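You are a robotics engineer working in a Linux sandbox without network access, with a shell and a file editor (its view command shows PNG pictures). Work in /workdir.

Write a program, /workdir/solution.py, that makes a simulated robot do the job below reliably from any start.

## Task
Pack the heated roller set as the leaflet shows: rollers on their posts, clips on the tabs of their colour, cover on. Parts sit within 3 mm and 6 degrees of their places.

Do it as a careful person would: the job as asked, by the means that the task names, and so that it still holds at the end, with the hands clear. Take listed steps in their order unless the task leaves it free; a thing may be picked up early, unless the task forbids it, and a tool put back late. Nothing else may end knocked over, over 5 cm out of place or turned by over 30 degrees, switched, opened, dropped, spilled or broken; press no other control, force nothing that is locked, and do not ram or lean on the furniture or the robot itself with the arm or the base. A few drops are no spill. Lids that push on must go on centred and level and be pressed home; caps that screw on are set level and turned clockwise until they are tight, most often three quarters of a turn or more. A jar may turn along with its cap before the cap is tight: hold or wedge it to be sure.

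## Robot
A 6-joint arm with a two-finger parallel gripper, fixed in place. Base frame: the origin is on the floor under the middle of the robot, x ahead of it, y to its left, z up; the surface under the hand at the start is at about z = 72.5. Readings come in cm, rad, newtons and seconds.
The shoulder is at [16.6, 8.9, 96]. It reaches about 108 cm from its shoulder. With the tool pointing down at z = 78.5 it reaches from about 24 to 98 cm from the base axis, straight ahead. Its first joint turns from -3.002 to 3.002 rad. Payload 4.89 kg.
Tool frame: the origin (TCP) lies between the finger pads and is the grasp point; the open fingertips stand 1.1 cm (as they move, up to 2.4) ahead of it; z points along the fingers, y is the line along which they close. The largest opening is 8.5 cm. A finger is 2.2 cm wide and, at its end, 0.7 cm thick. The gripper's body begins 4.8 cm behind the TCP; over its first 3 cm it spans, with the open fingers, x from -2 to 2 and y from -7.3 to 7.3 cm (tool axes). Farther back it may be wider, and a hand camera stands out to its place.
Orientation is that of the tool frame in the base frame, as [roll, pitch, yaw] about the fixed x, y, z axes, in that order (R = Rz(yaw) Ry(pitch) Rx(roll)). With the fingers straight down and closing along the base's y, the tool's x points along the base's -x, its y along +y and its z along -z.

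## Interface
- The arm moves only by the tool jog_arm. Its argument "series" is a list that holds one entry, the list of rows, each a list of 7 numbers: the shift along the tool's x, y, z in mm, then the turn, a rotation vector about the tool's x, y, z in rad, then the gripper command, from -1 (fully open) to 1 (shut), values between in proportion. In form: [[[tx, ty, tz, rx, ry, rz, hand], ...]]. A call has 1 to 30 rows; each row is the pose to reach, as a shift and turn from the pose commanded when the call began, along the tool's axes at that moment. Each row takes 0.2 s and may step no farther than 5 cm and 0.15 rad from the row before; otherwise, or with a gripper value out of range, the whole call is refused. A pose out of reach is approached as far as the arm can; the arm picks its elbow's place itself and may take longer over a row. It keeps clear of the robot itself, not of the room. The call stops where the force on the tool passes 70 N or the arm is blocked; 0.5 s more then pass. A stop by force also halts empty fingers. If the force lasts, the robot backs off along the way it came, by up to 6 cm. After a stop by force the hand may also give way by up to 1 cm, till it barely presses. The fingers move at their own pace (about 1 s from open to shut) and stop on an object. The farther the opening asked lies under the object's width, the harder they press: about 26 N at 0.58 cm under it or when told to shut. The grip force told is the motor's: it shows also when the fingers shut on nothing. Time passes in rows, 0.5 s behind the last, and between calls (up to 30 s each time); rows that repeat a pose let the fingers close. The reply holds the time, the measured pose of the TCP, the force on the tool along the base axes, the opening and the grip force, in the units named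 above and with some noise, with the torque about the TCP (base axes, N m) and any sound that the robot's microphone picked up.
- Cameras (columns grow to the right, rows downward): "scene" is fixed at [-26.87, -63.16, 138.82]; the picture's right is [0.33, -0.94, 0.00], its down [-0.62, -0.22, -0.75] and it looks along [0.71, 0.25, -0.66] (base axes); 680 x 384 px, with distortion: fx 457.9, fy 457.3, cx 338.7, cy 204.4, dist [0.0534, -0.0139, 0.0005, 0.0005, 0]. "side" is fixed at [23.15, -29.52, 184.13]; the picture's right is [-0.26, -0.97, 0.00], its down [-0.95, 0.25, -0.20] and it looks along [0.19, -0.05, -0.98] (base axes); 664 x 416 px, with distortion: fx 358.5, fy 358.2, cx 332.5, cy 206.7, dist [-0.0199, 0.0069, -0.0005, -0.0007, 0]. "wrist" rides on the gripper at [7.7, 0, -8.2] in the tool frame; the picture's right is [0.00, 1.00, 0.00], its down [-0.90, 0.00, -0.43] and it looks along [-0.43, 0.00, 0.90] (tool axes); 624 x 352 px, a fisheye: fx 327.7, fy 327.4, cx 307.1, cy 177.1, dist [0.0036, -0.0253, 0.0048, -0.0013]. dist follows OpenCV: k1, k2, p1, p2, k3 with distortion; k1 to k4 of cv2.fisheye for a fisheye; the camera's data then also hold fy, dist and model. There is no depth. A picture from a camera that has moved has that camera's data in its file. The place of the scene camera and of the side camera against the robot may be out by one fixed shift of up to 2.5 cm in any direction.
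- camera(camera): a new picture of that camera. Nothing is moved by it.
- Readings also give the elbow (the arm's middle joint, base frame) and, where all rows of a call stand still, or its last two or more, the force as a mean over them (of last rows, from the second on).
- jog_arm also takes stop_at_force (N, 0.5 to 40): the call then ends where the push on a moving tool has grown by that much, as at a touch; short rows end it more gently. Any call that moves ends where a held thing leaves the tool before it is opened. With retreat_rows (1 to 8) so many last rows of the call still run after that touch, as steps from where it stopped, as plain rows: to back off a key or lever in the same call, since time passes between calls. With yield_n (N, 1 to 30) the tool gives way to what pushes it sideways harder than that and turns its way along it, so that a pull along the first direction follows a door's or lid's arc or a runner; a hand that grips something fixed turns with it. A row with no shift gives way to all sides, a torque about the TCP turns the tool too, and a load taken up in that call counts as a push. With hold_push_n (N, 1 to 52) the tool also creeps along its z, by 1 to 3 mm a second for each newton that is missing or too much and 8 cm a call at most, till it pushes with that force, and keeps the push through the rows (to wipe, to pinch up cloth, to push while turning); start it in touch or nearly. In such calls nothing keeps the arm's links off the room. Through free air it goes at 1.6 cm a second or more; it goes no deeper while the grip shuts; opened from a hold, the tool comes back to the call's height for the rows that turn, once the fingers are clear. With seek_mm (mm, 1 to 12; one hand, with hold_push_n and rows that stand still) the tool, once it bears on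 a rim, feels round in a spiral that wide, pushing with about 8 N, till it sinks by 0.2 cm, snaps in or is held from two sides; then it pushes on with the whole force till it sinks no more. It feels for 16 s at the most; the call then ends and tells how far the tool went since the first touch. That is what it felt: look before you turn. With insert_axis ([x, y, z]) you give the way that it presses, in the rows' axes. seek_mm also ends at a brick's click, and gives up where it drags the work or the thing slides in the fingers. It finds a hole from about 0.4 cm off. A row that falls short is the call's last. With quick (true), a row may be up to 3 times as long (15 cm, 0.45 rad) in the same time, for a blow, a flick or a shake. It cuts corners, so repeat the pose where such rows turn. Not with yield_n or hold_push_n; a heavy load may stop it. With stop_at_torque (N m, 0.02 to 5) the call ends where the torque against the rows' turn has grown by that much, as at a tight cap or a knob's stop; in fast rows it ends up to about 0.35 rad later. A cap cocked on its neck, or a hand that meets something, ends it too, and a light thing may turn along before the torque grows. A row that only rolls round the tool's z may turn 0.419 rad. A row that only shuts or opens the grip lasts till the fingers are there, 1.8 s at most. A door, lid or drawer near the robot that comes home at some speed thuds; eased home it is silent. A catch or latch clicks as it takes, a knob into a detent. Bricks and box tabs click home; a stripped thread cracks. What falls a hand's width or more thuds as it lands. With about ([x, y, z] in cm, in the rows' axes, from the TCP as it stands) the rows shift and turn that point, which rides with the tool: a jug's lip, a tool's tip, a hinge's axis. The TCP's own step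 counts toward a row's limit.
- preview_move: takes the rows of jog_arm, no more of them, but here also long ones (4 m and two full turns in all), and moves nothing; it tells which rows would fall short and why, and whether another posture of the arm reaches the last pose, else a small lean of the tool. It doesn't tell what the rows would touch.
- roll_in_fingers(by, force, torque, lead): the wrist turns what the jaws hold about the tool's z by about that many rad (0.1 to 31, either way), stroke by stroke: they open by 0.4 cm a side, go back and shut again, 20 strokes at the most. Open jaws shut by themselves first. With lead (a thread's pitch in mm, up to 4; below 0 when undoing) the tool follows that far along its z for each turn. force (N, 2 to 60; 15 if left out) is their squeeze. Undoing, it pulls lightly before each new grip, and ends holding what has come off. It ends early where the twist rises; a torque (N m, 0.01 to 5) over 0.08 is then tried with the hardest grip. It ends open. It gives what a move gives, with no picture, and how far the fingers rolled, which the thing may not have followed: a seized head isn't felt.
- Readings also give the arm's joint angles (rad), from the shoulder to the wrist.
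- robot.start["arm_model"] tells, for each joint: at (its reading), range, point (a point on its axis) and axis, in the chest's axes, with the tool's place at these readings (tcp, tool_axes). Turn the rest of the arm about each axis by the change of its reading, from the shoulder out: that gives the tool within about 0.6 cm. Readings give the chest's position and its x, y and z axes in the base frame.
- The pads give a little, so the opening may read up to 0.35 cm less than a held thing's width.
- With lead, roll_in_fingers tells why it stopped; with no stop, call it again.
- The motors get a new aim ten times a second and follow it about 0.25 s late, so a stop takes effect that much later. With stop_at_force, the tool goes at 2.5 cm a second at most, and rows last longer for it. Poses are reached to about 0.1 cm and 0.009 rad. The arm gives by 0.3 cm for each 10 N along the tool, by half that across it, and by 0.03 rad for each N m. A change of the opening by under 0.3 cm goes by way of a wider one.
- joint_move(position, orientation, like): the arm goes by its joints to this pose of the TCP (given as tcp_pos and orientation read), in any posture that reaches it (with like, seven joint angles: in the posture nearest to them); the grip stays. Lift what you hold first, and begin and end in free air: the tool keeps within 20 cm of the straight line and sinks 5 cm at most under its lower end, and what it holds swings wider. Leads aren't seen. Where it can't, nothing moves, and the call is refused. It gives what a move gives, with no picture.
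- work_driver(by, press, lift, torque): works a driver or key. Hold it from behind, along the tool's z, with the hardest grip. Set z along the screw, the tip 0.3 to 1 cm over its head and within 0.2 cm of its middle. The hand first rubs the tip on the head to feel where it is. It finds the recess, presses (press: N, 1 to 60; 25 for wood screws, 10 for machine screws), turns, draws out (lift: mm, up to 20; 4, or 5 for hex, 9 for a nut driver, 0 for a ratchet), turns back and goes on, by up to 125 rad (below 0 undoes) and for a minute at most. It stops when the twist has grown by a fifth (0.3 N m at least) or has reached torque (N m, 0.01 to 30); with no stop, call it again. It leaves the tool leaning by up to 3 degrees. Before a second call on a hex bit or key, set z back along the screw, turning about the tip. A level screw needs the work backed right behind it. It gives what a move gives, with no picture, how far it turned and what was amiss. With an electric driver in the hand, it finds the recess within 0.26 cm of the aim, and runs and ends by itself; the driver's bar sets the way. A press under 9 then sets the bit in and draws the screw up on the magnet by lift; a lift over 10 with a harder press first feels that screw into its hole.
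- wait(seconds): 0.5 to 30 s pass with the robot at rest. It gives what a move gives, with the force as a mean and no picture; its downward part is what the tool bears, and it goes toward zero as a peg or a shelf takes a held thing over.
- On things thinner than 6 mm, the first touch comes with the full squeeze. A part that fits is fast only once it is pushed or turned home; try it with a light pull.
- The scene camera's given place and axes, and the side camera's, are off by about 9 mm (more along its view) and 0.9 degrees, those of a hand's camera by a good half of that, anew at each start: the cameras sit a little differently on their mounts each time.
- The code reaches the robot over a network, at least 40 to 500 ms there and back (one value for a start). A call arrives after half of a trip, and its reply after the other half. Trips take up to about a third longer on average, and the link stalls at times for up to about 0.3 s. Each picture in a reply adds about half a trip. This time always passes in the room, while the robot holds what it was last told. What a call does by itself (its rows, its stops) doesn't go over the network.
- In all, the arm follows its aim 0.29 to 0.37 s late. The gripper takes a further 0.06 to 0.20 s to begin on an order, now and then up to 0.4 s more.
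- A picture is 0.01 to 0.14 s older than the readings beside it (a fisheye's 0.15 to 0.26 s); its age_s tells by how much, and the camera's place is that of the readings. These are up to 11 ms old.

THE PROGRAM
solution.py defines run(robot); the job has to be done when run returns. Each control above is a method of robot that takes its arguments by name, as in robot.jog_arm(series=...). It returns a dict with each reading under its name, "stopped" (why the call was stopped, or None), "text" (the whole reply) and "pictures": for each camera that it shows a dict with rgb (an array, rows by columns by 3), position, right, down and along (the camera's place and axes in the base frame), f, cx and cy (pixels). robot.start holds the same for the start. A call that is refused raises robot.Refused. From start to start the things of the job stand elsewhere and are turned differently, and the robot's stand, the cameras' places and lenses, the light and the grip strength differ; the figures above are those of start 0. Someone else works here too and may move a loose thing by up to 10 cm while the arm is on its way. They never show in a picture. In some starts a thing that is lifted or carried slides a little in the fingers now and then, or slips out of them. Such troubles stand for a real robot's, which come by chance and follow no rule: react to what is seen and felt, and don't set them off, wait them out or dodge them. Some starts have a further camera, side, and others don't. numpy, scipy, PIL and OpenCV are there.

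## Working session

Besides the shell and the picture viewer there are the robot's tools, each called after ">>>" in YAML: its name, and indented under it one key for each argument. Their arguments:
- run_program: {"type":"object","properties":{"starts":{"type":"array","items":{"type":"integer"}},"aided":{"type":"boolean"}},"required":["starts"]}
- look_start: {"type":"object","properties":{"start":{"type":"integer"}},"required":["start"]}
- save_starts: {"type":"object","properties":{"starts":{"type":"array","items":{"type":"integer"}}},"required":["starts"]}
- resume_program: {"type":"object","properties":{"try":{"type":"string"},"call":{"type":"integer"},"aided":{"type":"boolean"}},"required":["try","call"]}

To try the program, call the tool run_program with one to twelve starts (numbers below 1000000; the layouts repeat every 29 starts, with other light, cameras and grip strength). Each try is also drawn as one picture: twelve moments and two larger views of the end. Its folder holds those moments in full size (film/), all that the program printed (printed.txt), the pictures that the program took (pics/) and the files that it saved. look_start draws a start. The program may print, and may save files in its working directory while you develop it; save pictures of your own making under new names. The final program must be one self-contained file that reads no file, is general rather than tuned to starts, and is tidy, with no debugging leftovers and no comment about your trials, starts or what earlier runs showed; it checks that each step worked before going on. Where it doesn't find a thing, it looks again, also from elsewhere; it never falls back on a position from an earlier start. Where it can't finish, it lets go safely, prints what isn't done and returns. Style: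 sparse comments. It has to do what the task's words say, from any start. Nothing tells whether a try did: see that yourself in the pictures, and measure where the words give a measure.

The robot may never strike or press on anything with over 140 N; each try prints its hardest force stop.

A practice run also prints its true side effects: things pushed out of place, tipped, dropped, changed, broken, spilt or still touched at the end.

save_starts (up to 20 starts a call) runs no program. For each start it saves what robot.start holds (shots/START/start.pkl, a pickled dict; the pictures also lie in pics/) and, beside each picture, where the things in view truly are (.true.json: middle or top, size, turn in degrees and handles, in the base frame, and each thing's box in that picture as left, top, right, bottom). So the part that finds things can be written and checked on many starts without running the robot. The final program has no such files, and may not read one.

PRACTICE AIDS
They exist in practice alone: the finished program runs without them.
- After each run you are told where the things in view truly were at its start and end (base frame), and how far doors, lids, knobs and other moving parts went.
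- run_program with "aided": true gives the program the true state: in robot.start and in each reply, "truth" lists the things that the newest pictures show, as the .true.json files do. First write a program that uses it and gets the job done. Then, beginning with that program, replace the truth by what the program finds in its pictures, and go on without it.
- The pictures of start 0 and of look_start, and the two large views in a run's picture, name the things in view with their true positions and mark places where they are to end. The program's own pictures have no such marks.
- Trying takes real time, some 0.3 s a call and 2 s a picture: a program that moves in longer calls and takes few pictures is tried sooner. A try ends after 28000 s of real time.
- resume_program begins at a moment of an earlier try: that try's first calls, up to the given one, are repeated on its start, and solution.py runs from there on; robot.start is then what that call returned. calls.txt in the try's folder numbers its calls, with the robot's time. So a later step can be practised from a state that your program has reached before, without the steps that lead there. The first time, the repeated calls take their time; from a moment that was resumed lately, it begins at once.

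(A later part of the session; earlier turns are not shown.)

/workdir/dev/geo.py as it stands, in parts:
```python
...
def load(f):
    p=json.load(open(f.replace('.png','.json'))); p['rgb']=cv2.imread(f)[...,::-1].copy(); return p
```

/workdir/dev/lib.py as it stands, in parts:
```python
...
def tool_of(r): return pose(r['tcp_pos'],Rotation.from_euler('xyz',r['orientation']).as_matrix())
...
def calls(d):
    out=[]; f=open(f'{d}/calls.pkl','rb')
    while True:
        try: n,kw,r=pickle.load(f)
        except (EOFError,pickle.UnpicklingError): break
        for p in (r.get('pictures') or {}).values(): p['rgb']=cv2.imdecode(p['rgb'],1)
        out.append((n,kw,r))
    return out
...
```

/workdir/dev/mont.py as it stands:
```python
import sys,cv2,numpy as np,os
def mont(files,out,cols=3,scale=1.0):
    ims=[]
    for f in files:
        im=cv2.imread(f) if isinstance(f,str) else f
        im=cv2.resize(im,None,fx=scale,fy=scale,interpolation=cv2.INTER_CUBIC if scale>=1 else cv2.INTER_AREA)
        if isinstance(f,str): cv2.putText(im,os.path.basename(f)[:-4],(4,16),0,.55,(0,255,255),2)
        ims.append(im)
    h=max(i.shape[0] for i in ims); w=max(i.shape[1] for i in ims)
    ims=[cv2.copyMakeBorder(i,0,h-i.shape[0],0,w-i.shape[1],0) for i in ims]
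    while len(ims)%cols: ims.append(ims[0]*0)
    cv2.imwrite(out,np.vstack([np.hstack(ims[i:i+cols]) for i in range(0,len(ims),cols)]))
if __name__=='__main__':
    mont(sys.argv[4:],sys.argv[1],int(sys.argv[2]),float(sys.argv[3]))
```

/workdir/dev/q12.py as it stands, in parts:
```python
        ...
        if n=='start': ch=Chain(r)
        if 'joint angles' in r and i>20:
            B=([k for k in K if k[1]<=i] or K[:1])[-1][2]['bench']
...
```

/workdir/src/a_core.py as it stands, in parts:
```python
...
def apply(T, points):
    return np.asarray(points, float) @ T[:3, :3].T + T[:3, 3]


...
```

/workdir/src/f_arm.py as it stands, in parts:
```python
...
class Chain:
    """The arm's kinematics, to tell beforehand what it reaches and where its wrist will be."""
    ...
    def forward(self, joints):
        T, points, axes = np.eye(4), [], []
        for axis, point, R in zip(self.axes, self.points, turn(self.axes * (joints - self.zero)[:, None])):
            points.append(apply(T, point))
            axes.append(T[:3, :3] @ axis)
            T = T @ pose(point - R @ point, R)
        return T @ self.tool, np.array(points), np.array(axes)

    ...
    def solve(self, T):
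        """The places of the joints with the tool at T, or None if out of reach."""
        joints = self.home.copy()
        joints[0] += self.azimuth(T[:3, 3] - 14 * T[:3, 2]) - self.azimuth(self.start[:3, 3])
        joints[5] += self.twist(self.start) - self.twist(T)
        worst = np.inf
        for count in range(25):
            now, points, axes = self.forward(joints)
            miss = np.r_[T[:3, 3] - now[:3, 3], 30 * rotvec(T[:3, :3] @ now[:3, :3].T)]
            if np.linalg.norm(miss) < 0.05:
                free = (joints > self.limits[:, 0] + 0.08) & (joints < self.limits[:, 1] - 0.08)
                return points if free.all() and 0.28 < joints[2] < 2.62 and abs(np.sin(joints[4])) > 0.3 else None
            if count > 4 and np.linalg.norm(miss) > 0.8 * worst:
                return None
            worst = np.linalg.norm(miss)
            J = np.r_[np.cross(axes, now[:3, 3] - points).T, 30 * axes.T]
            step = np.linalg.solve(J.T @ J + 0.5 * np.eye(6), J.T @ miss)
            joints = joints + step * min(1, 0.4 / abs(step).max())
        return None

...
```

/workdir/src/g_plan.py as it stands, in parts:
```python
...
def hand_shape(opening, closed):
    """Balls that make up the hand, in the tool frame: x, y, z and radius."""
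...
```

```bash
cd /workdir/dev; cat > q13.py <<'E'
from lib import *
import re
for d in sorted(glob.glob('/workdir/runs/015_*')):
    f=open(d+'/calls.pkl','rb'); i=0
    while True:
        try: n,kw,r=pickle.load(f)
        except Exception: break
        for l in r.get('text','').split('\n'):
            if 'out of reach' in l or 'blocked' in l: print(d[-8:],i,r.get('tcp_pos'),np.round(tool_of(r)[:3,2],2),np.array(r['joint angles'])[[0,1,3,4,5,6]],l.replace('out of reach, approached as far as the arm can:','')[:130])
        i+=1
E
python3 q13.py; awk '$1>=124 && $1<=200' ../runs/015_start12/log.txt | head
```

```text
_start12 107 [1.43, -70.88, 84.63] [ 0.43 -0.2  -0.88] [-1.99  0.64  1.59  2.24  1.08 -1.54]  row 8 (row 8: the arm would meet the robot's body; short by 2.6 cm and 0.087 rad)
_start12 108 [1.44, -70.87, 84.65] [ 0.43 -0.2  -0.88] [-1.99  0.64  1.59  2.24  1.08 -1.54]  row 3 (row 3: the arm would meet the robot's body; short by 0.1 cm and 0.122 rad)
_start12 122 [1.58, -70.86, 83.09] [ 0.51 -0.18 -0.84] [-2.02  0.68  1.57  2.19  1.   -1.69]  row 8 (row 8: the arm would meet the robot's body; short by 0.5 cm and 0.157 rad)
_start12 124 [1.59, -70.85, 83.09] [ 0.51 -0.18 -0.84] [-2.02  0.68  1.57  2.19  1.   -1.69]  row 1 (row 1: the arm would meet the robot's body; short by 0.3 cm and 0.052 rad)
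_start12 125 [1.59, -70.85, 83.09] [ 0.51 -0.18 -0.84] [-2.02  0.68  1.57  2.19  1.   -1.69]  row 1 (row 1: the arm would meet the robot's body; short by 2.0 cm and 0.087 rad)
_start12 127 [1.59, -70.85, 83.1] [ 0.51 -0.19 -0.84] [-2.02  0.68  1.58  2.2   1.   -1.68]  row 3 (row 3: the arm would meet the robot's body; short by 0.2 cm and 0.105 rad)
_start12 128 [1.59, -70.85, 83.09] [ 0.51 -0.19 -0.84] [-2.02  0.68  1.58  2.2   1.   -1.68]  row 3 (row 3: the arm would meet the robot's body; short by 0.2 cm and 0.105 rad)
_start12 129 [1.59, -70.85, 83.09] [ 0.51 -0.19 -0.84] [-2.02  0.68  1.58  2.2   1.   -1.68]  row 3 (row 3: the arm would meet the robot's body; short by 0.1 cm and 0.105 rad)
_start12 130 [1.59, -70.85, 83.09] [ 0.51 -0.19 -0.84] [-2.02  0.68  1.58  2.2   1.   -1.68]  row 3 (row 3: the arm would meet the robot's body; short by 0.5 cm and 0.105 rad)
_start12 131 [1.59, -70.85, 83.09] [ 0.51 -0.19 -0.84] [-2.02  0.68  1.58  2.2   1.   -1.68]  row 3 (row 3: the arm would meet the robot's body; short by 0.2 cm and 0.105 rad)
_start12 132 [1.59, -70.85, 83.09] [ 0.51 -0.19 -0.84] [-2.02  0.68  1.58  2.2   1.   -1.68]  row 3 (row 3: the arm would meet the robot's body; short by 0.2 cm and 0.105 rad)
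_start12 133 [1.59, -70.85, 83.09] [ 0.51 -0.19 -0.84] [-2.02  0.68  1.58  2.2   1.   -1.68]  row 3 (row 3: the arm would meet the robot's body; short by 0.1 cm and 0.122 rad)
_start12 134 [1.59, -70.85, 83.09] [ 0.51 -0.19 -0.84] [-2.02  0.68  1.58  2.2   1.   -1.68]  row 3 (row 3: the arm would meet the robot's body; short by 0.5 cm and 0.105 rad)
_start12 135 [1.59, -70.85, 83.09] [ 0.51 -0.19 -0.84] [-2.02  0.68  1.58  2.2   1.   -1.68]  row 3 (row 3: the arm would meet the robot's body; short by 0.5 cm and 0.105 rad)
_start12 136 [1.59, -70.85, 83.09] [ 0.51 -0.19 -0.84] [-2.02  0.68  1.58  2.2   1.   -1.68]  row 3 (row 3: the arm would meet the robot's body; short by 0.9 cm and 0.105 rad)
_start12 137 [1.59, -70.85, 83.09] [ 0.51 -0.19 -0.84] [-2.02  0.68  1.58  2.2   1.   -1.68]  row 3 (row 3: the arm would meet the robot's body; short by 0.2 cm and 0.105 rad)
_start12 138 [1.59, -70.85, 83.09] [ 0.51 -0.19 -0.84] [-2.02  0.68  1.58  2.2   1.   -1.68]  row 3 (row 3: the arm would meet the robot's body; short by 0.1 cm and 0.105 rad)
_start12 139 [1.59, -70.85, 83.09] [ 0.51 -0.19 -0.84] [-2.02  0.68  1.58  2.2   1.   -1.68]  row 3 (row 3: the arm would meet the robot's body; short by 0.4 cm and 0.105 rad)
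_start12 140 [1.59, -70.85, 83.09] [ 0.51 -0.19 -0.84] [-2.02  0.68  1.58  2.2   1.   -1.68]  row 3 (row 3: the arm would meet the robot's body; short by 0.2 cm and 0.105 rad)
_start12 141 [1.59, -70.85, 83.09] [ 0.51 -0.19 -0.84] [-2.02  0.68  1.58  2.2   1.   -1.68]  row 3 (row 3: the arm would meet the robot's body; short by 0.6 cm and 0.105 rad)
_start12 142 [1.59, -70.85, 83.09] [ 0.51 -0.19 -0.84] [-2.02  0.68  1.58  2.2   1.   -1.68]  row 3 (row 3: the arm would meet the robot's body; short by 0.4 cm and 0.122 rad)
_start12 143 [1.59, -70.85, 83.09] [ 0.51 -0.19 -0.84] [-2.02  0.68  1.58  2.2   1.   -1.68]  row 3 (row 3: the arm would meet the robot's body; short by 0.9 cm and 0.105 rad)
_start12 144 [1.59, -70.85, 83.09] [ 0.51 -0.19 -0.84] [-2.02  0.68  1.58  2.2   1.   -1.68]  row 3 (row 3: the arm would meet the robot's body; short by 0.7 cm and 0.105 rad)
_start12 145 [1.59, -70.85, 83.09] [ 0.51 -0.19 -0.84] [-2.02  0.68  1.58  2.2   1.   -1.68]  row 3 (row 3: the arm would meet the robot's body; short by 0.3 cm and 0.105 rad)
_start12 146 [1.59, -70.85, 83.09] [ 0.51 -0.19 -0.84] [-2.02  0.68  1.58  2.2   1.   -1.68]  row 3 (row 3: the arm would meet the robot's body; short by 0.1 cm and 0.105 rad)
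_start12 147 [1.59, -70.85, 83.09] [ 0.51 -0.19 -0.84] [-2.02  0.68  1.58  2.2   1.   -1.68]  row 3 (row 3: the arm would meet the robot's body; short by 0.6 cm and 0.105 rad)
_start12 148 [1.59, -70.85, 83.09] [ 0.51 -0.19 -0.84] [-2.02  0.68  1.58  2.2   1.   -1.68]  row 3 (row 3: the arm would meet the robot's body; short by 0.4 cm and 0.105 rad)
_start12 149 [1.59, -70.85, 83.09] [ 0.51 -0.19 -0.84] [-2.02  0.68  1.58  2.2   1.   -1.68]  row 3 (row 3: the arm would meet the robot's body; short by 0.8 cm and 0.105 rad)
_start12 150 [1.59, -70.85, 83.09] [ 0.51 -0.19 -0.84] [-2.02  0.68  1.58  2.2   1.   -1.68]  row 3 (row 3: the arm would meet the robot's body; short by 0.3 cm and 0.105 rad)
_start12 151 [1.59, -70.85, 83.09] [ 0.51 -0.19 -0.84] [-2.02  0.68  1.58  2.2   1.   -1.68]  row 3 (row 3: the arm would meet the robot's body; short by 0.1 cm and 0.105 rad)
_start12 152 [1.59, -70.85, 83.09] [ 0.51 -0.19 -0.84] [-2.02  0.68  1.58  2.2   1.   -1.68]  row 3 (row 3: the arm would meet the robot's body; short by 0.5 cm and 0.105 rad)
_start12 153 [1.59, -70.85, 83.09] [ 0.51 -0.19 -0.84] [-2.02  0.68  1.58  2.2   1.   -1.68]  row 3 (row 3: the arm would meet the robot's body; short by 1.0 cm and 0.105 rad)
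_start12 154 [1.59, -70.85, 83.09] [ 0.51 -0.19 -0.84] [-2.02  0.68  1.58  2.2   1.   -1.68]  row 3 (row 3: the arm would meet the robot's body; short by 0.3 cm and 0.105 rad)
_start12 155 [1.59, -70.85, 83.09] [ 0.51 -0.19 -0.84] [-2.02  0.68  1.58  2.2   1.   -1.68]  row 3 (row 3: the arm would meet the robot's body; short by 0.7 cm and 0.105 rad)
_start12 156 [1.59, -70.85, 83.09] [ 0.51 -0.19 -0.84] [-2.02  0.68  1.58  2.2   1.   -1.68]  row 3 (row 3: the arm would meet the robot's body; short by 0.3 cm and 0.105 rad)
_start12 157 [1.59, -70.85, 83.09] [ 0.51 -0.19 -0.84] [-2.02  0.68  1.58  2.2   1.   -1.68]  row 3 (row 3: the arm would meet the robot's body; short by 0.8 cm and 0.105 rad)
_start12 158 [1.59, -70.85, 83.09] [ 0.51 -0.19 -0.84] [-2.02  0.68  1.58  2.2   1.   -1.68]  row 3 (row 3: the arm would meet the robot's body; short by 0.6 cm and 0.105 rad)
_start12 159 [1.59, -70.85, 83.09] [ 0.51 -0.19 -0.84] [-2.02  0.68  1.58  2.2   1.   -1.68]  row 3 (row 3: the arm would meet the robot's body; short by 0.6 cm and 0.105 rad)
_start12 160 [1.59, -70.85, 83.09] [ 0.51 -0.19 -0.84] [-2.02  0.68  1.58  2.2   1.   -1.68]  row 3 (row 3: the arm would meet the robot's body; short by 0.1 cm and 0.105 rad)
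_start12 161 [1.59, -70.85, 83.09] [ 0.51 -0.19 -0.84] [-2.02  0.68  1.58  2.2   1.   -1.68]  row 3 (row 3: the arm would meet the robot's body; short by 0.6 cm and 0.105 rad)
_start12 162 [1.59, -70.85, 83.09] [ 0.51 -0.19 -0.84] [-2.02  0.68  1.58  2.2   1.   -1.68]  row 3 (row 3: the arm would meet the robot's body; short by 0.3 cm and 0.105 rad)
_start12 163 [1.59, -70.85, 83.09] [ 0.51 -0.19 -0.84] [-2.02  0.68  1.58  2.2   1.   -1.68]  row 3 (row 3: the arm would meet the robot's body; short by 0.7 cm and 0.105 rad)
_start12 164 [1.59, -70.85, 83.09] [ 0.51 -0.19 -0.84] [-2.02  0.68  1.58  2.2   1.   -1.68]  row 3 (row 3: the arm would meet the robot's body; short by 0.5 cm and 0.105 rad)
_start12 165 [1.59, -70.85, 83.09] [ 0.51 -0.19 -0.84] [-2.02  0.68  1.58  2.2   1.   -1.68]  row 3 (row 3: the arm would meet the robot's body; short by 0.1 cm and 0.105 rad)
_start12 166 [1.59, -70.85, 83.09] [ 0.51 -0.19 -0.84] [-2.02  0.68  1.58  2.2   1.   -1.68]  row 3 (row 3: the arm would meet the robot's body; short by 0.6 cm and 0.105 rad)
_start12 167 [1.59, -70.85, 83.09] [ 0.51 -0.19 -0.84] [-2.02  0.68  1.58  2.2   1.   -1.68]  row 3 (row 3: the arm would meet the robot's body; short by 1.2 cm and 0.105 rad)
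_start12 168 [1.59, -70.85, 83.09] [ 0.51 -0.19 -0.84] [-2.02  0.68  1.58  2.2   1.   -1.68]  row 3 (row 3: the arm would meet the robot's body; short by 0.5 cm and 0.105 rad)
_start12 169 [1.59, -70.85, 83.09] [ 0.51 -0.19 -0.84] [-2.02  0.68  1.58  2.2   1.   -1.68]  row 3 (row 3: the arm would meet the robot's body; short by 0.8 cm and 0.105 rad)
_start12 170 [1.59, -70.85, 83.09] [ 0.51 -0.19 -0.84] [-2.02  0.68  1.58  2.2   1.   -1.68]  row 3 (row 3: the arm would meet the robot's body; short by 0.3 cm and 0.105 rad)
_start12 171 [1.59, -70.85, 83.09] [ 0.51 -0.19 -0.84] [-2.02  0.68  1.58  2.2   1.   -1.68]  row 3 (row 3: the arm would meet the robot's body; short by 0.9 cm and 0.105 rad)
_start12 172 [1.59, -70.85, 83.09] [ 0.51 -0.19 -0.84] [-2.02  0.68  1.58  2.2   1.   -1.68]  row 3 (row 3: the arm would meet the robot's body; short by 0.6 cm and 0.105 rad)
_start12 173 [1.59, -70.85, 83.09] [ 0.51 -0.19 -0.84] [-2.02  0.68  1.58  2.2   1.   -1.68]  row 3 (row 3: the arm would meet the robot's body; short by 0.2 cm and 0.105 rad)
_start12 174 [1.59, -70.85, 83.09] [ 0.51 -0.19 -0.84] [-2.02  0.68  1.58  2.2   1.   -1.68]  row 3 (row 3: the arm would meet the robot's body; short by 0.9 cm and 0.105 rad)
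_start12 175 [1.59, -70.85, 83.09] [ 0.51 -0.19 -0.84] [-2.02  0.68  1.58  2.2   1.   -1.68]  row 3 (row 3: the arm would meet the robot's body; short by 0.3 cm and 0.105 rad)
_start12 176 [1.63, -70.94, 83.23] [ 0.51 -0.19 -0.84] [-2.01  0.68  1.57  2.2   1.   -1.68]  row 3 (row 3: the arm would meet the robot's body; short by 0.7 cm and 0.087 rad)
_start12 177 [1.63, -70.95, 83.26] [ 0.51 -0.19 -0.84] [-2.01  0.68  1.57  2.2   1.   -1.68]  row 1 (row 1: the arm would meet the robot's body; short by 0.5 cm and 0.0 rad)
_start12 178 [1.63, -70.95, 83.26] [ 0.51 -0.19 -0.84] [-2.01  0.68  1.57  2.2   1.   -1.68]  row 3 (row 3: the arm would meet the robot's body; short by 1.5 cm and 0.105 rad)
_start12 179 [1.63, -70.95, 83.26] [ 0.51 -0.19 -0.84] [-2.01  0.68  1.57  2.2   1.   -1.68]  row 3 (row 3: the arm would meet the robot's body; short by 0.4 cm and 0.105 rad)
_start12 180 [1.63, -70.95, 83.26] [ 0.51 -0.19 -0.84] [-2.01  0.68  1.57  2.2   1.   -1.68]  row 3 (row 3: the arm would meet the robot's body; short by 0.2 cm and 0.105 rad)
_start12 181 [1.63, -70.95, 83.26] [ 0.51 -0.19 -0.84] [-2.01  0.68  1.57  2.2   1.   -1.68]  row 3 (row 3: the arm would meet the robot's body; short by 1.0 cm and 0.105 rad)
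_start12 182 [1.63, -70.95, 83.26] [ 0.51 -0.19 -0.84] [-2.01  0.68  1.57  2.2   1.   -1.68]  row 3 (row 3: the arm would meet the robot's body; short by 0.5 cm and 0.105 rad)
_start12 183 [1.63, -70.95, 83.27] [ 0.51 -0.19 -0.84] [-2.01  0.68  1.58  2.21  1.   -1.67]  row 3 (row 3: the arm would meet the robot's body; short by 0.1 cm and 0.087 rad)
_start12 184 [1.63, -70.94, 83.26] [ 0.51 -0.19 -0.84] [-2.01  0.68  1.58  2.21  1.   -1.67]  row 3 (row 3: the arm would meet the robot's body; short by 0.3 cm and 0.087 rad)
_start12 185 [1.63, -70.94, 83.26] [ 0.51 -0.19 -0.84] [-2.01  0.68  1.58  2.21  1.   -1.67]  row 1 (row 1: the arm would meet the robot's body; short by 0.6 cm and 0.0 rad)
_start12 186 [1.63, -70.94, 83.26] [ 0.51 -0.19 -0.84] [-2.01  0.68  1.58  2.21  1.   -1.67]  row 3 (row 3: the arm would meet the robot's body; short by 0.4 cm and 0.105 rad)
_start12 187 [1.63, -70.94, 83.26] [ 0.51 -0.19 -0.84] [-2.01  0.68  1.58  2.21  1.   -1.67]  row 3 (row 3: the arm would meet the robot's body; short by 0.2 cm and 0.105 rad)
_start12 188 [1.63, -70.94, 83.26] [ 0.51 -0.19 -0.84] [-2.01  0.68  1.58  2.21  1.   -1.67]  row 3 (row 3: the arm would meet the robot's body; short by 0.6 cm and 0.087 rad)
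_start12 189 [1.63, -70.94, 83.26] [ 0.51 -0.19 -0.84] [-2.01  0.68  1.58  2.21  1.   -1.67]  row 3 (row 3: the arm would meet the robot's body; short by 0.4 cm and 0.105 rad)
_start12 190 [1.63, -70.94, 83.26] [ 0.51 -0.19 -0.84] [-2.01  0.68  1.58  2.21  1.   -1.67]  row 3 (row 3: the arm would meet the robot's body; short by 0.2 cm and 0.105 rad)
_start12 191 [1.63, -70.94, 83.26] [ 0.51 -0.19 -0.84] [-2.01  0.68  1.58  2.21  1.   -1.67]  row 3 (row 3: the arm would meet the robot's body; short by 0.3 cm and 0.087 rad)
_start12 192 [1.63, -70.94, 83.26] [ 0.51 -0.19 -0.84] [-2.01  0.68  1.58  2.21  1.   -1.67]  row 3 (row 3: the arm would meet the robot's body; short by 0.2 cm and 0.105 rad)
_start12 193 [1.63, -70.94, 83.26] [ 0.51 -0.19 -0.84] [-2.01  0.68  1.58  2.21  1.   -1.67]  row 3 (row 3: the arm would meet the robot's body; short by 0.6 cm and 0.105 rad)
_start12 194 [1.63, -70.94, 83.26] [ 0.51 -0.19 -0.84] [-2.01  0.68  1.58  2.21  1.   -1.67]  row 3 (row 3: the arm would meet the robot's body; short by 0.5 cm and 0.105 rad)
_start27 50 [12.11, -63.13, 88.51] [ 0.63 -0.05 -0.77] [-1.93  0.5   1.73  2.    0.92 -1.93]  row 4 (row 4: the arm would meet the robot's body; short by 1.5 cm and 0.052 rad)
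_start27 51 [12.11, -63.11, 88.51] [ 0.62 -0.06 -0.78] [-1.93  0.49  1.74  2.03  0.92 -1.9 ]  row 3 (row 3: the arm would meet the robot's body; short by 0.2 cm and 0.07 rad)
_start77 333 [86.66, 12.23, 77.87] [ 0.58  0.34 -0.74] [-0.14  0.93  1.58  3.13  1.13 -0.54] stopped in row 9: the arm was blocked (forearm on something outside); the commanded pose is now the measured one
_start77 379 [88.25, 13.23, 77.76] [ 0.58  0.35 -0.74] [-0.13  0.95  1.52  3.1   1.14 -0.55] stopped in row 9: the arm was blocked (forearm on something outside); the commanded pose is now the measured one
_start77 391 [88.18, 13.31, 77.94] [ 0.58  0.35 -0.73] [-0.13  0.95  1.52  3.1   1.13  2.6 ] stopped in row 9: the arm was blocked (forearm on something outside); the commanded pose is now the measured one
124  329  402 MISSED [3.96 0.14 6.55]
198  430  584 examine a pink clip 0.961 [  5.07 -71.93  73.45] [-0.95  0.31  0.09] 2
200  438  593 examine a pink clip 0.983 [  5.08 -71.9   73.45] [-0.95  0.3   0.09] 3
200  438  593 grasp a pink clip 16.7 [  3.38 -71.67  75.79] [ 0.04  0.12 -0.99] 3.2
```

View /workdir/runs/015_start12/film.png

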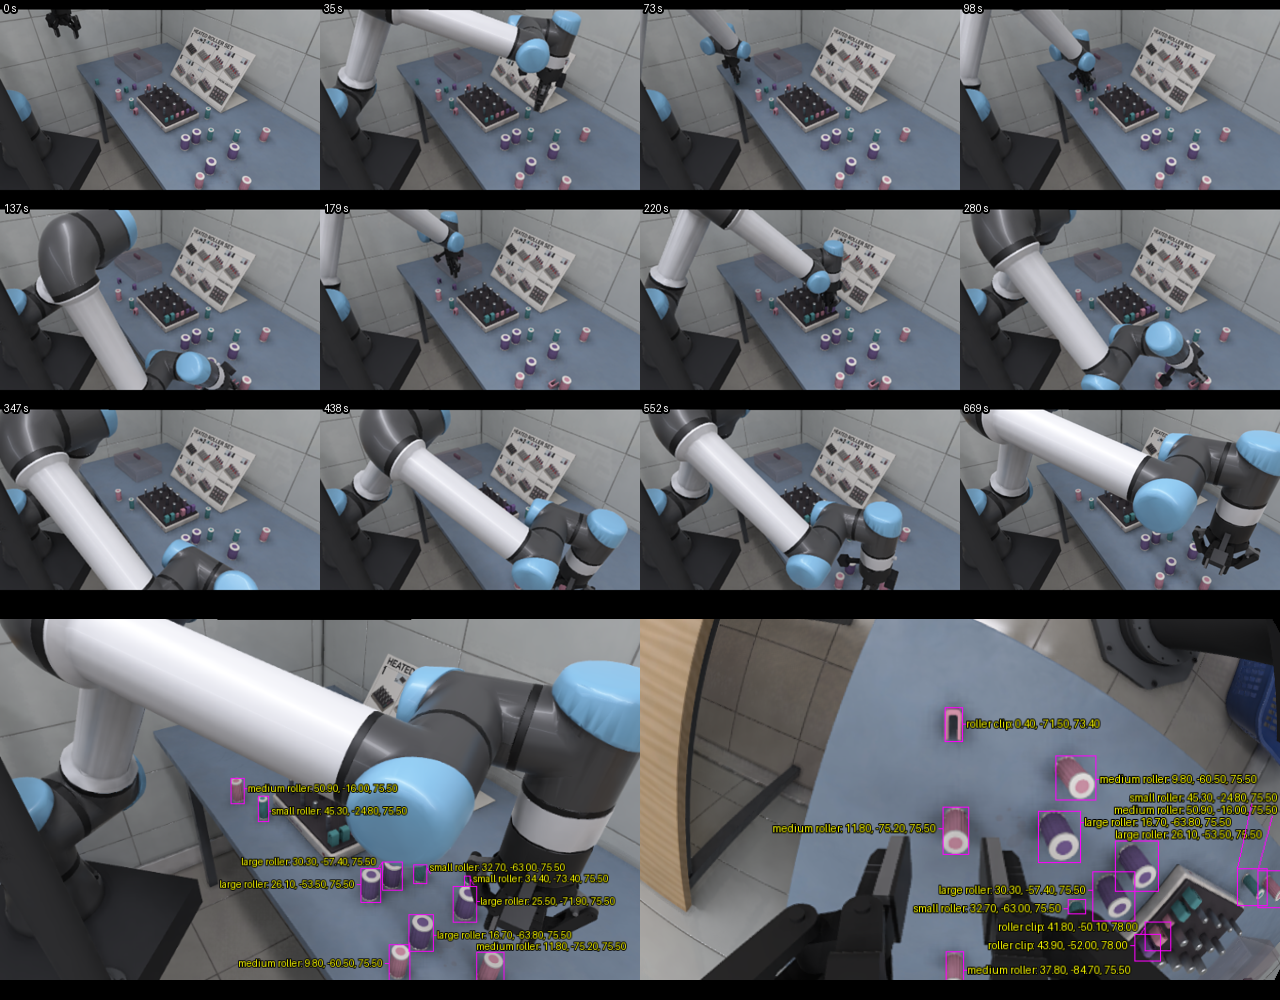

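```bash
cd /workdir/dev; cat > q14.py <<'E'
from lib import *
shape=hand_shape(3.0,None)[:-4]
rows=[]
for d in sorted(glob.glob('/workdir/runs/01[1-5]_*')):
    f=open(d+'/calls.pkl','rb'); i=0
    while True:
        try: n,kw,r=pickle.load(f)
        except Exception: break
        if n=='start': ch=Chain(r)
        if 'joint angles' in r:
            q=np.array(r['joint angles'])[[0,1,3,4,5,6]]; T,P,A=ch.forward(q)
            H=apply(T,shape[:,:3]); D=cdist(H,np.linspace(P[2],P[3],21))-shape[:,3:]
            a,b=np.unravel_index(D.argmin(),D.shape)
            rows.append([D.min(),b,*shape[a,:3],*q[2:],"meet the robot" in r['text'],int(d.split('start')[1]),i])
        i+=1
R=np.array(rows); np.save('self.npy',R)
bad=R[R[:,9]>0]; print(bad[np.unique(bad[:,5:9].round(1),axis=0,return_index=True)[1]])
ok=R[R[:,9]==0]; print(ok[np.argsort(ok[:,0])][:25]); print(np.percentile(ok[:,0],[0.1,1,5,50]))
E
python3 q14.py
```

```text
[[ 19.66  20.     2.43   3.05 -14.     1.57   2.19   1.    -1.69   1.    12.   122.  ]
 [ 19.18  20.     2.43   3.05 -14.     1.59   2.24   1.08  -1.54   1.    12.   107.  ]
 [ 20.25  20.     0.87   3.8  -14.     1.73   2.     0.92  -1.93   1.    27.    50.  ]
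 [ 16.23  20.    10.    -1.8  -12.     2.79   3.93   1.44  -0.15   1.    77.   313.  ]
 [ 16.25  20.    10.    -1.8  -12.     2.76   4.24   1.43  -0.15   1.    77.   290.  ]
 [ 16.22  20.    10.    -1.8  -12.     2.76   4.25   1.44  -0.15   1.    77.   345.  ]]
[[  4.56  20.    10.     1.8  -12.     1.55   1.88   2.34  -1.05   0.    40.   120.  ]
 [  4.57  20.    10.     1.8  -12.     1.57   2.02   2.34  -1.06   0.    40.   121.  ]
 [  4.57  20.    10.     1.8  -12.     1.57   2.02   2.34  -1.06   0.    40.   122.  ]
 [  4.58  20.    10.     1.8  -12.     1.55   1.9    2.34  -1.06   0.    40.   123.  ]
 [  4.6   20.    10.     1.8  -12.     0.96   1.62   2.31  -0.97   0.    77.   262.  ]
 [  4.6   20.    10.     1.8  -12.     0.96   1.62   2.31  -0.97   0.    77.   263.  ]
 [  4.62  20.    10.     1.8  -12.     0.94   1.52   2.31  -0.97   0.    77.   264.  ]
 [  4.63  20.    10.     1.8  -12.     0.93   1.5    2.31  -0.97   0.    77.   261.  ]
 [  4.85  20.    10.     1.8  -12.     0.89   1.4    2.29  -0.87   0.    14.   131.  ]
 [  4.85  20.    10.     1.8  -12.     0.87   1.38   2.29  -0.87   0.    14.   128.  ]
 [  4.85  20.    10.     1.8  -12.     0.47   1.21   2.29  -0.9    0.    38.   178.  ]
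 [  4.85  20.    10.     1.8  -12.     0.53   1.33   2.29  -0.9    0.    38.   180.  ]
 [  4.85  20.    10.     1.8  -12.     0.53   1.33   2.29  -0.9    0.    38.   179.  ]
 [  4.85  20.    10.     1.8  -12.     0.91   1.51   2.29  -0.87   0.    14.   129.  ]
 [  4.85  20.    10.     1.8  -12.     0.91   1.51   2.29  -0.87   0.    14.   130.  ]
 [  4.88  20.    10.     1.8  -12.     0.47   1.22   2.29  -0.9    0.    38.   181.  ]
 [  4.91  20.    10.     1.8  -12.     1.22   1.81   2.39  -1.18   0.    27.    52.  ]
 [  4.93  20.    10.     1.8  -12.     1.24   1.95   2.39  -1.18   0.    27.    54.  ]
 [  4.93  20.    10.     1.8  -12.     1.24   1.95   2.39  -1.18   0.    27.    55.  ]
 [  4.93  20.    10.     1.8  -12.     1.23   1.85   2.39  -1.18   0.    27.    56.  ]
 [  4.93  20.    10.     1.8  -12.     1.22   1.81   2.39  -1.18   0.    27.    58.  ]
 [  5.5   20.    10.     0.6  -12.     1.31   1.57   2.24  -0.79   0.    18.   160.  ]
 [  5.53  20.    10.     0.6  -12.     1.33   1.68   2.24  -0.79   0.    18.   159.  ]
 [  5.53  20.    10.     0.6  -12.     1.33   1.68   2.24  -0.79   0.    18.   158.  ]
 [  5.53  20.    10.     0.6  -12.     1.29   1.53   2.24  -0.79   0.    18.   157.  ]]
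[ 4.85  8.85 12.41 13.92]
```

```bash
cd /workdir; wc -l src/*.py; cat src/f_arm.py
```

```text
  156 src/a_core.py
  146 src/b_view.py
  112 src/c_base.py
  205 src/d_things.py
  317 src/e_bench.py
  118 src/f_arm.py
  178 src/g_plan.py
  443 src/h_job.py
 1675 total


# ---------------------------------------------------------------- the arm

class Chain:
    """The arm's kinematics, to tell beforehand what it reaches and where its wrist will be."""

    def __init__(self, start):
        model = start["arm_model"]
        real = np.linalg.norm(model["axis"], axis=1) > 0.5
        self.zero, self.limits = np.array(model["at"])[real], np.array(model["range"])[real]
        self.points = np.array(model["point"])[real] + start["chest position"]
        self.axes = unit(np.array(model["axis"])[real])
        self.tool = pose(np.add(model["tcp"], start["chest position"]), np.transpose(model["tool_axes"]))
        self.home = np.array(start["joint angles"])[real]
        self.start = self.forward(self.home)[0]

    def forward(self, joints):
        T, points, axes = np.eye(4), [], []
        for axis, point, R in zip(self.axes, self.points, turn(self.axes * (joints - self.zero)[:, None])):
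            points.append(apply(T, point))
            axes.append(T[:3, :3] @ axis)
            T = T @ pose(point - R @ point, R)
        return T @ self.tool, np.array(points), np.array(axes)

    def azimuth(self, p):
        """The way that the arm points when its tool is at p."""
        reach = p[:2] - self.points[0, :2]
        return bearing(reach) + np.arcsin(min(13.4 / np.linalg.norm(reach), 1))

    def twist(self, T):
        """The tool's heading against the arm's azimuth, which the last joint limits."""
        return wrap(bearing(T[:, 1]) - np.pi / 2 - self.azimuth(T[:3, 3] - 14 * T[:3, 2]))

    def solve(self, T):
        """The places of the joints with the tool at T, or None if out of reach."""
        joints = self.home.copy()
        joints[0] += self.azimuth(T[:3, 3] - 14 * T[:3, 2]) - self.azimuth(self.start[:3, 3])
        joints[5] += self.twist(self.start) - self.twist(T)
        worst = np.inf
        for count in range(25):
            now, points, axes = self.forward(joints)
            miss = np.r_[T[:3, 3] - now[:3, 3], 30 * rotvec(T[:3, :3] @ now[:3, :3].T)]
            if np.linalg.norm(miss) < 0.05:
                free = (joints > self.limits[:, 0] + 0.08) & (joints < self.limits[:, 1] - 0.08)
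                return points if free.all() and 0.28 < joints[2] < 2.62 and abs(np.sin(joints[4])) > 0.3 else None
            if count > 4 and np.linalg.norm(miss) > 0.8 * worst:
                return None
            worst = np.linalg.norm(miss)
            J = np.r_[np.cross(axes, now[:3, 3] - points).T, 30 * axes.T]
            step = np.linalg.solve(J.T @ J + 0.5 * np.eye(6), J.T @ miss)
            joints = joints + step * min(1, 0.4 / abs(step).max())
        return None

    def between(self, A, B, stride):
        """Poses from A (left out) to B, turning the way round that the last joint allows."""
        first, last = (bearing(T[:, 1]) for T in (A, B))
        swing = (self.twist(B) - self.twist(A)
                 + self.azimuth(B[:3, 3] - 14 * B[:3, 2]) - self.azimuth(A[:3, 3] - 14 * A[:3, 2]))
        swing += wrap(last - first - swing)
        tilt = yawed(-first) @ A[:3, :3]
        change = rotvec(tilt.T @ yawed(-last) @ B[:3, :3])
        count = int(max(np.linalg.norm(B[:3, 3] - A[:3, 3]) / stride,
                        (abs(swing) + np.linalg.norm(change)) / 0.13)) + 1
        return [pose(A[:3, 3] + t * (B[:3, 3] - A[:3, 3]), yawed(first + t * swing) @ tilt @ turn(t * change))
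                for t in np.arange(1, count + 1) / count]


class Arm:
    """Moves the tool, keeping track of the commanded pose that jog_arm's rows refer to."""

    def __init__(self, robot):
        self.robot, self.reading = robot, robot.start
        self.chain = Chain(robot.start)
        self.aim, self.opening = self.tool, 8.5

    @property
    def tool(self):
        return pose(self.reading["tcp_pos"], Rotation.from_euler("xyz", self.reading["orientation"]).as_matrix())

    @property
    def width(self):
        return self.reading["gripper_width"]

    def jog(self, poses, **options):
        back = inverse(self.aim)
        hand = 1 - 2 * self.opening / 8.5
        rows = [[float(x) for x in (*(10 * (back @ T)[:3, 3]), *rotvec(back @ T), hand)] for T in poses]
        self.reading = self.robot.jog_arm(series=[rows], **options)
        return not self.reading["stopped"]

    def move(self, *goals, stride=4.0, **options):
        """Goes through the goals; False if it was stopped on the way."""
        path = [self.aim]
        for goal in goals:
            path += self.chain.between(path[-1], goal, stride)
        path = path[1:]
        while path:
            turned = np.array([np.linalg.norm(rotvec(inverse(self.aim) @ T)) for T in path[:29]])
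            count = np.argmax(turned > 2.6) or len(turned)
            part, path = path[:count], path[count:]
            done = self.jog(part if path else part + part[-1:], **options)
            miss = inverse(part[-1]) @ self.tool
            if not done or np.linalg.norm(miss[:3, 3]) > 1.0:
                self.aim = self.tool
                return False
            trust = 0.4 + 0.5 * ramp(np.linalg.norm(miss[:3, 3]), 0.25, 0.5)
            self.aim = part[-1] @ pose(trust * miss[:3, 3], turn(0.3 * rotvec(miss)))
        return True

    def grip(self, opening):
        self.opening = float(np.clip(opening, 0, 8.5))
        self.jog([self.aim])

    def seek(self, push, width):
        """Feels straight down for the hole under a held thing."""
        self.jog([self.aim] * 3, hold_push_n=push, seek_mm=width, insert_axis=[float(x) for x in -self.aim[2, :3]])
        self.aim = self.tool
```

```bash
cd /workdir; cat src/g_plan.py
```

```text
# ---------------------------------------------------------------- planning

def skin(xs, ys, zs, step):
    grid = box(*(np.linspace(a, b, int(abs(b - a) / step) + 2) for a, b in (xs, ys, zs)))
    return grid[((grid == grid[0]) | (grid == grid[-1])).any(axis=1)]


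@functools.lru_cache(maxsize=None)
def hand_shape(opening, closed):
    """Balls that make up the hand, in the tool frame: x, y, z and radius."""
    fingers = finger_boxes(opening, closed)
    parts = [(skin(*b, 0.75), 0.0) for b in fingers[:2] + fingers[4:6]]
    parts += [(skin(*b, 1.2), 0.15) for b in fingers[2:4] + fingers[6:]]
    parts += [(skin((-2, 2), (-4.5, 4.5), (-7.8, -4.8), 1.6), 0.3),
              (np.vstack([ring(14) * 3.9 - UP * z for z in (8.2, 10, 12, 14)]), 0.5),
              (skin((3.5, 10), (-1.8, 1.8), (-12, -6.6), 1.6), 0.5),
              (box([0], [0], (-17, -20, -23, -26)), 5.0)]
    return np.vstack([np.c_[points, np.full(len(points), radius)] for points, radius in parts])


def load_shape(thing, held, margin):
    solid = thing.solids(held)[0]
    x, y = solid.half
    points = apply(held, skin((-x, x), (-y, y), (0, solid.high), 1.2))
    return np.c_[points, np.full(len(points), margin)]


def lean_for(up):
    """The lean that the tool has when this direction of its own frame points up."""
    return np.arctan2(-up[0], -up[2])


def plumb_axes(y):
    """Tool axes that close along y and point as nearly down as they can."""
    down = unit(y * y[2] - UP)
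    return np.c_[np.cross(y, down), y, down]


Option = collections.namedtuple("Option", "cost tool opening closed seat", defaults=[None])

# Changes to a grasp that make room: what each costs, the shift in the tool frame, and the opening saved.
TIGHTER = sorted((1.5 * less + 4 * abs(x) + 1.5 * saved, (x, 0, -less), saved)
                 for less in (0, 0.4, 0.8, 1.2) for x in (0, 0.5, -0.5) for saved in (0, 0.7))


class Space:
    """Where the hand can go, with the things as they stand now."""
    AMPLE = 3.0

    def __init__(self, bench, chain, without=()):
        self.bench, self.chain = bench, chain
        self.solids = bench.solids(without)
        self.centres = np.array([solid.centre for solid in self.solids])
        self.radii = np.array([solid.radius for solid in self.solids])

    def room(self, points, radii):
        near = (cdist(self.centres, points) - radii).min(axis=1) - self.radii < self.AMPLE
        gaps = [(self.solids[i].gap(points) - radii).min() for i in np.flatnonzero(near)]
        low = (points[:, 2] - radii - self.bench.table).min()
        return min(self.AMPLE, max(4 * low - 0.3, low / 2 - 0.3), *gaps)

    def hand_room(self, T, shape):
        return self.room(apply(T, shape[:, :3]), shape[:, 3])

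    def reaches(self, T):
        joints = self.chain.solve(T)
        if joints is None:
            return False
        corners = [*joints[2:5], apply(T, -24.2 * UP)]
        links = np.vstack([np.linspace(a, b, 8) for a, b in zip(corners, corners[1:])])
        return self.room(links, 5.0) > 0.5

    def best(self, options, rise, changes=((0, (0, 0, 0), 0),)):
        """The cheapest option with room for the hand, in reach there and that far above."""
        def with_setbacks(option):
            return option._replace(cost=option.cost + 8 * sum(alike(option.tool, T, 2.0, 0.3) for T in self.bench.failed))

        best = None
        for option in sorted(map(with_setbacks, options), key=lambda option: option.cost):
            for extra, shift, saved in changes:
                if best and option.cost + extra >= best.cost:
                    break
                tool, opening = option.tool @ pose(shift), option.opening - saved
                room = self.hand_room(tool, hand_shape(round(opening, 1), round(option.closed, 1)))
                cost = option.cost + extra + 5 * max(1.2 - room, 0) ** 2 + 0.3 * (self.AMPLE - room)
                if room > 0.1 and (best is None or cost < best.cost):
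                    if not (self.reaches(shifted(tool, UP * rise)) and self.reaches(tool)):
                        break
                    best = option._replace(cost=cost, tool=tool, opening=opening)
                elif room < -1.2 and not extra:
                    break
        return best

    def route(self, A, B, shape, floor, loaded):
        """Corners of a way from A to B: up, across with nothing of the shape under the floor, and down."""
        low = max(floor - (apply(pose(R=T[:3, :3]), shape[:, :3])[:, 2] - shape[:, 3]).min() for T in (A, B))
        low = max(low, min(A[2, 3], B[2, 3]))
        middle = self.chain.between(A, B, 1.0)
        middle = middle[len(middle) // 2]
        inward = -unit(middle[:3, 3] * (1, 1, 0))
        ways = sorted(itertools.product((0, 1, 2, 3.5, 5, 7, 10, 14, 19, 25, 32), (0, 8, 16, 26)),
                      key=lambda way: way[0] + way[1] / 4)
        for rise, detour in ways:
            corners = [A, shifted(middle, inward * detour), B] if detour else [A, B]
            if loaded and detour and inside(self.bench.outline, corners[1][:3, 3]) < 6:
                continue
            corners = [shifted(T, UP * max(low + rise - T[2, 3], 0)) for T in corners]
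            path = corners[:1] + [T for a, b in zip(corners, corners[1:]) for T in self.chain.between(a, b, 2.0)]
            if all(self.hand_room(T, shape) > 0.7 for T in path) and all(map(self.reaches, path[3:-1:3] + corners[-1:])):
                return [corners[0], *corners, corners[-1], B]
        return None

    def effort(self, T, now):
        twist = self.chain.twist(T)
        return 0.15 * abs(twist - self.chain.twist(now)) + 0.1 * twist ** 2

    def holds(self, thing):
        """Ways to take a thing: the closing axis, the width, the level along the thing, and the extra cost."""
        x, y, z = thing.T[:3, :3].T
        width, lying = 2 * thing.radius, abs(z[2]) < 0.55
        if thing.kind == "cover":
            return [(y, width, KNOB_LEVEL, 0), (x, 2 * KNOB_HALF[0], KNOB_LEVEL, 5)]
        ends = [(z, 2 * thing.level, thing.level, 6)] if lying else []
        if thing.kind == "clip":
            level = 1.7 if lying or z[2] < 0 else 2.1
            return [(axis, width, level, extra) for axis, extra in ((y, 0), (x, 7)) if abs(axis[2]) < 0.55] + ends
        if lying:
            return [(unit(np.cross(UP, z)), width, level, 4.1 - level) for level in (4.1, 3.0, 1.9)] + ends
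        sides = [unit(side - z * (side @ z)) for side in ring(36)[:18]]
        return [(side, width, 4.1 if z[2] > 0 else 1.9, 9 * abs(side[2])) for side in sides if abs(side[2]) < 0.55]

    def grasps(self, thing, now):
        for (axis, width, level, extra), side in itertools.product(self.holds(thing), (1, -1)):
            contact, plumb = apply(thing.T, UP * level), plumb_axes(side * axis)
            steps = 5 if thing.kind == "cover" else 8
            for lean in np.arange(-steps, steps + 1) * 7 * DEG:
                R = plumb @ turn([0, -lean, 0])
                top = thing.T[:3, 2] @ R
                final = np.pi / 2 if abs(top[1]) > 0.7 else lean_for(top)
                cost = extra + 3 * abs(lean) + self.effort(pose(contact, R), now)
                cost += 3 * abs(final) if -50 * DEG < final < 49 * DEG else 12 + 2 * abs(final)
                depth = 0.6 - 1.1 * abs(np.tan(lean)) if thing.kind == "cover" else 1.0
                yield Option(cost, pose(contact + R[:, 2] * (depth - fingertip(width)), R), width + 1.4, width)

    def seatings(self, thing, held, now, width):
        if abs(lean_for(held[:3, 2])) > 38 * DEG or abs(held[1, 1]) < 0.7 and thing.kind != "cover":
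            return
        yaws = range(0, 360, 10 if thing.kind == "roller" else 180)
        for (rank, seat), yaw in itertools.product(enumerate(self.bench.free_seats(thing)), yaws):
            tool = self.bench.base @ seat.local @ pose(R=yawed(yaw * DEG)) @ inverse(held)
            yield Option(2 * rank + self.effort(tool, now), tool, width + 0.8, width, seat)

    def stagings(self, thing, held, now, width):
        """Ways to set a thing down on free table: upright, or else lying with its top end within easy reach."""
        x, y, z = held[:3, :3].T
        ups = [(z, thing.level, 0)] + [(up, thing.radius, 15) for up in (x, -x, y, -y) if thing.kind != "cover"]
        size = np.linalg.norm(thing.solids()[0].half) + 1
        spots = Plan(self.bench.base[:3, 3], self.bench.table + 1, 54, 3.0).points.reshape(-1, 3)
        free = np.min([solid.gap(spots) for solid in self.solids], axis=0) - size
        edge = np.array([inside(self.bench.outline, spot) for spot in spots]) - size
        costs = (np.maximum(7 - free, 0) + 0.5 * np.maximum(12 - edge, 0) + 99 * (np.minimum(free, edge - 1) < 0.5)
                 + 0.2 * np.maximum(abs(np.linalg.norm(spots[:, :2], axis=1) - 64) - 10, 0)
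                 + 0.04 * np.linalg.norm(spots[:, :2] - now[:2, 3], axis=1))
        hand = hand_shape(round(width + 1.0, 1), round(width, 1))
        for (up, height, extra), heading in itertools.product(ups, np.arange(0, 360, 20) * DEG):
            if abs(up[1]) > 0.7 or abs(lean_for(up)) > 58 * DEG:
                continue
            R = tool_axes(heading, lean_for(up))
            offset = UP * (height - 1) - R @ apply(held, UP * thing.level)
            lift = max(-0.8 - offset[2] - (hand[:, :3] @ R[2] - hand[:, 3]).min(), 0)
            for k in np.argsort(costs)[:24]:
                tool = pose(spots[k] + offset + UP * lift, R)
                top_end = wrap(bearing(R @ z) - self.chain.azimuth(spots[k]))
                awkward = 6 * abs(abs(top_end) - 110 * DEG) if extra else 0
                if costs[k] < 50 and lift < 1.2:
                    yield Option(costs[k] + extra + awkward + 8 * lift + self.effort(tool, now), tool, width + 1.0, width)
```

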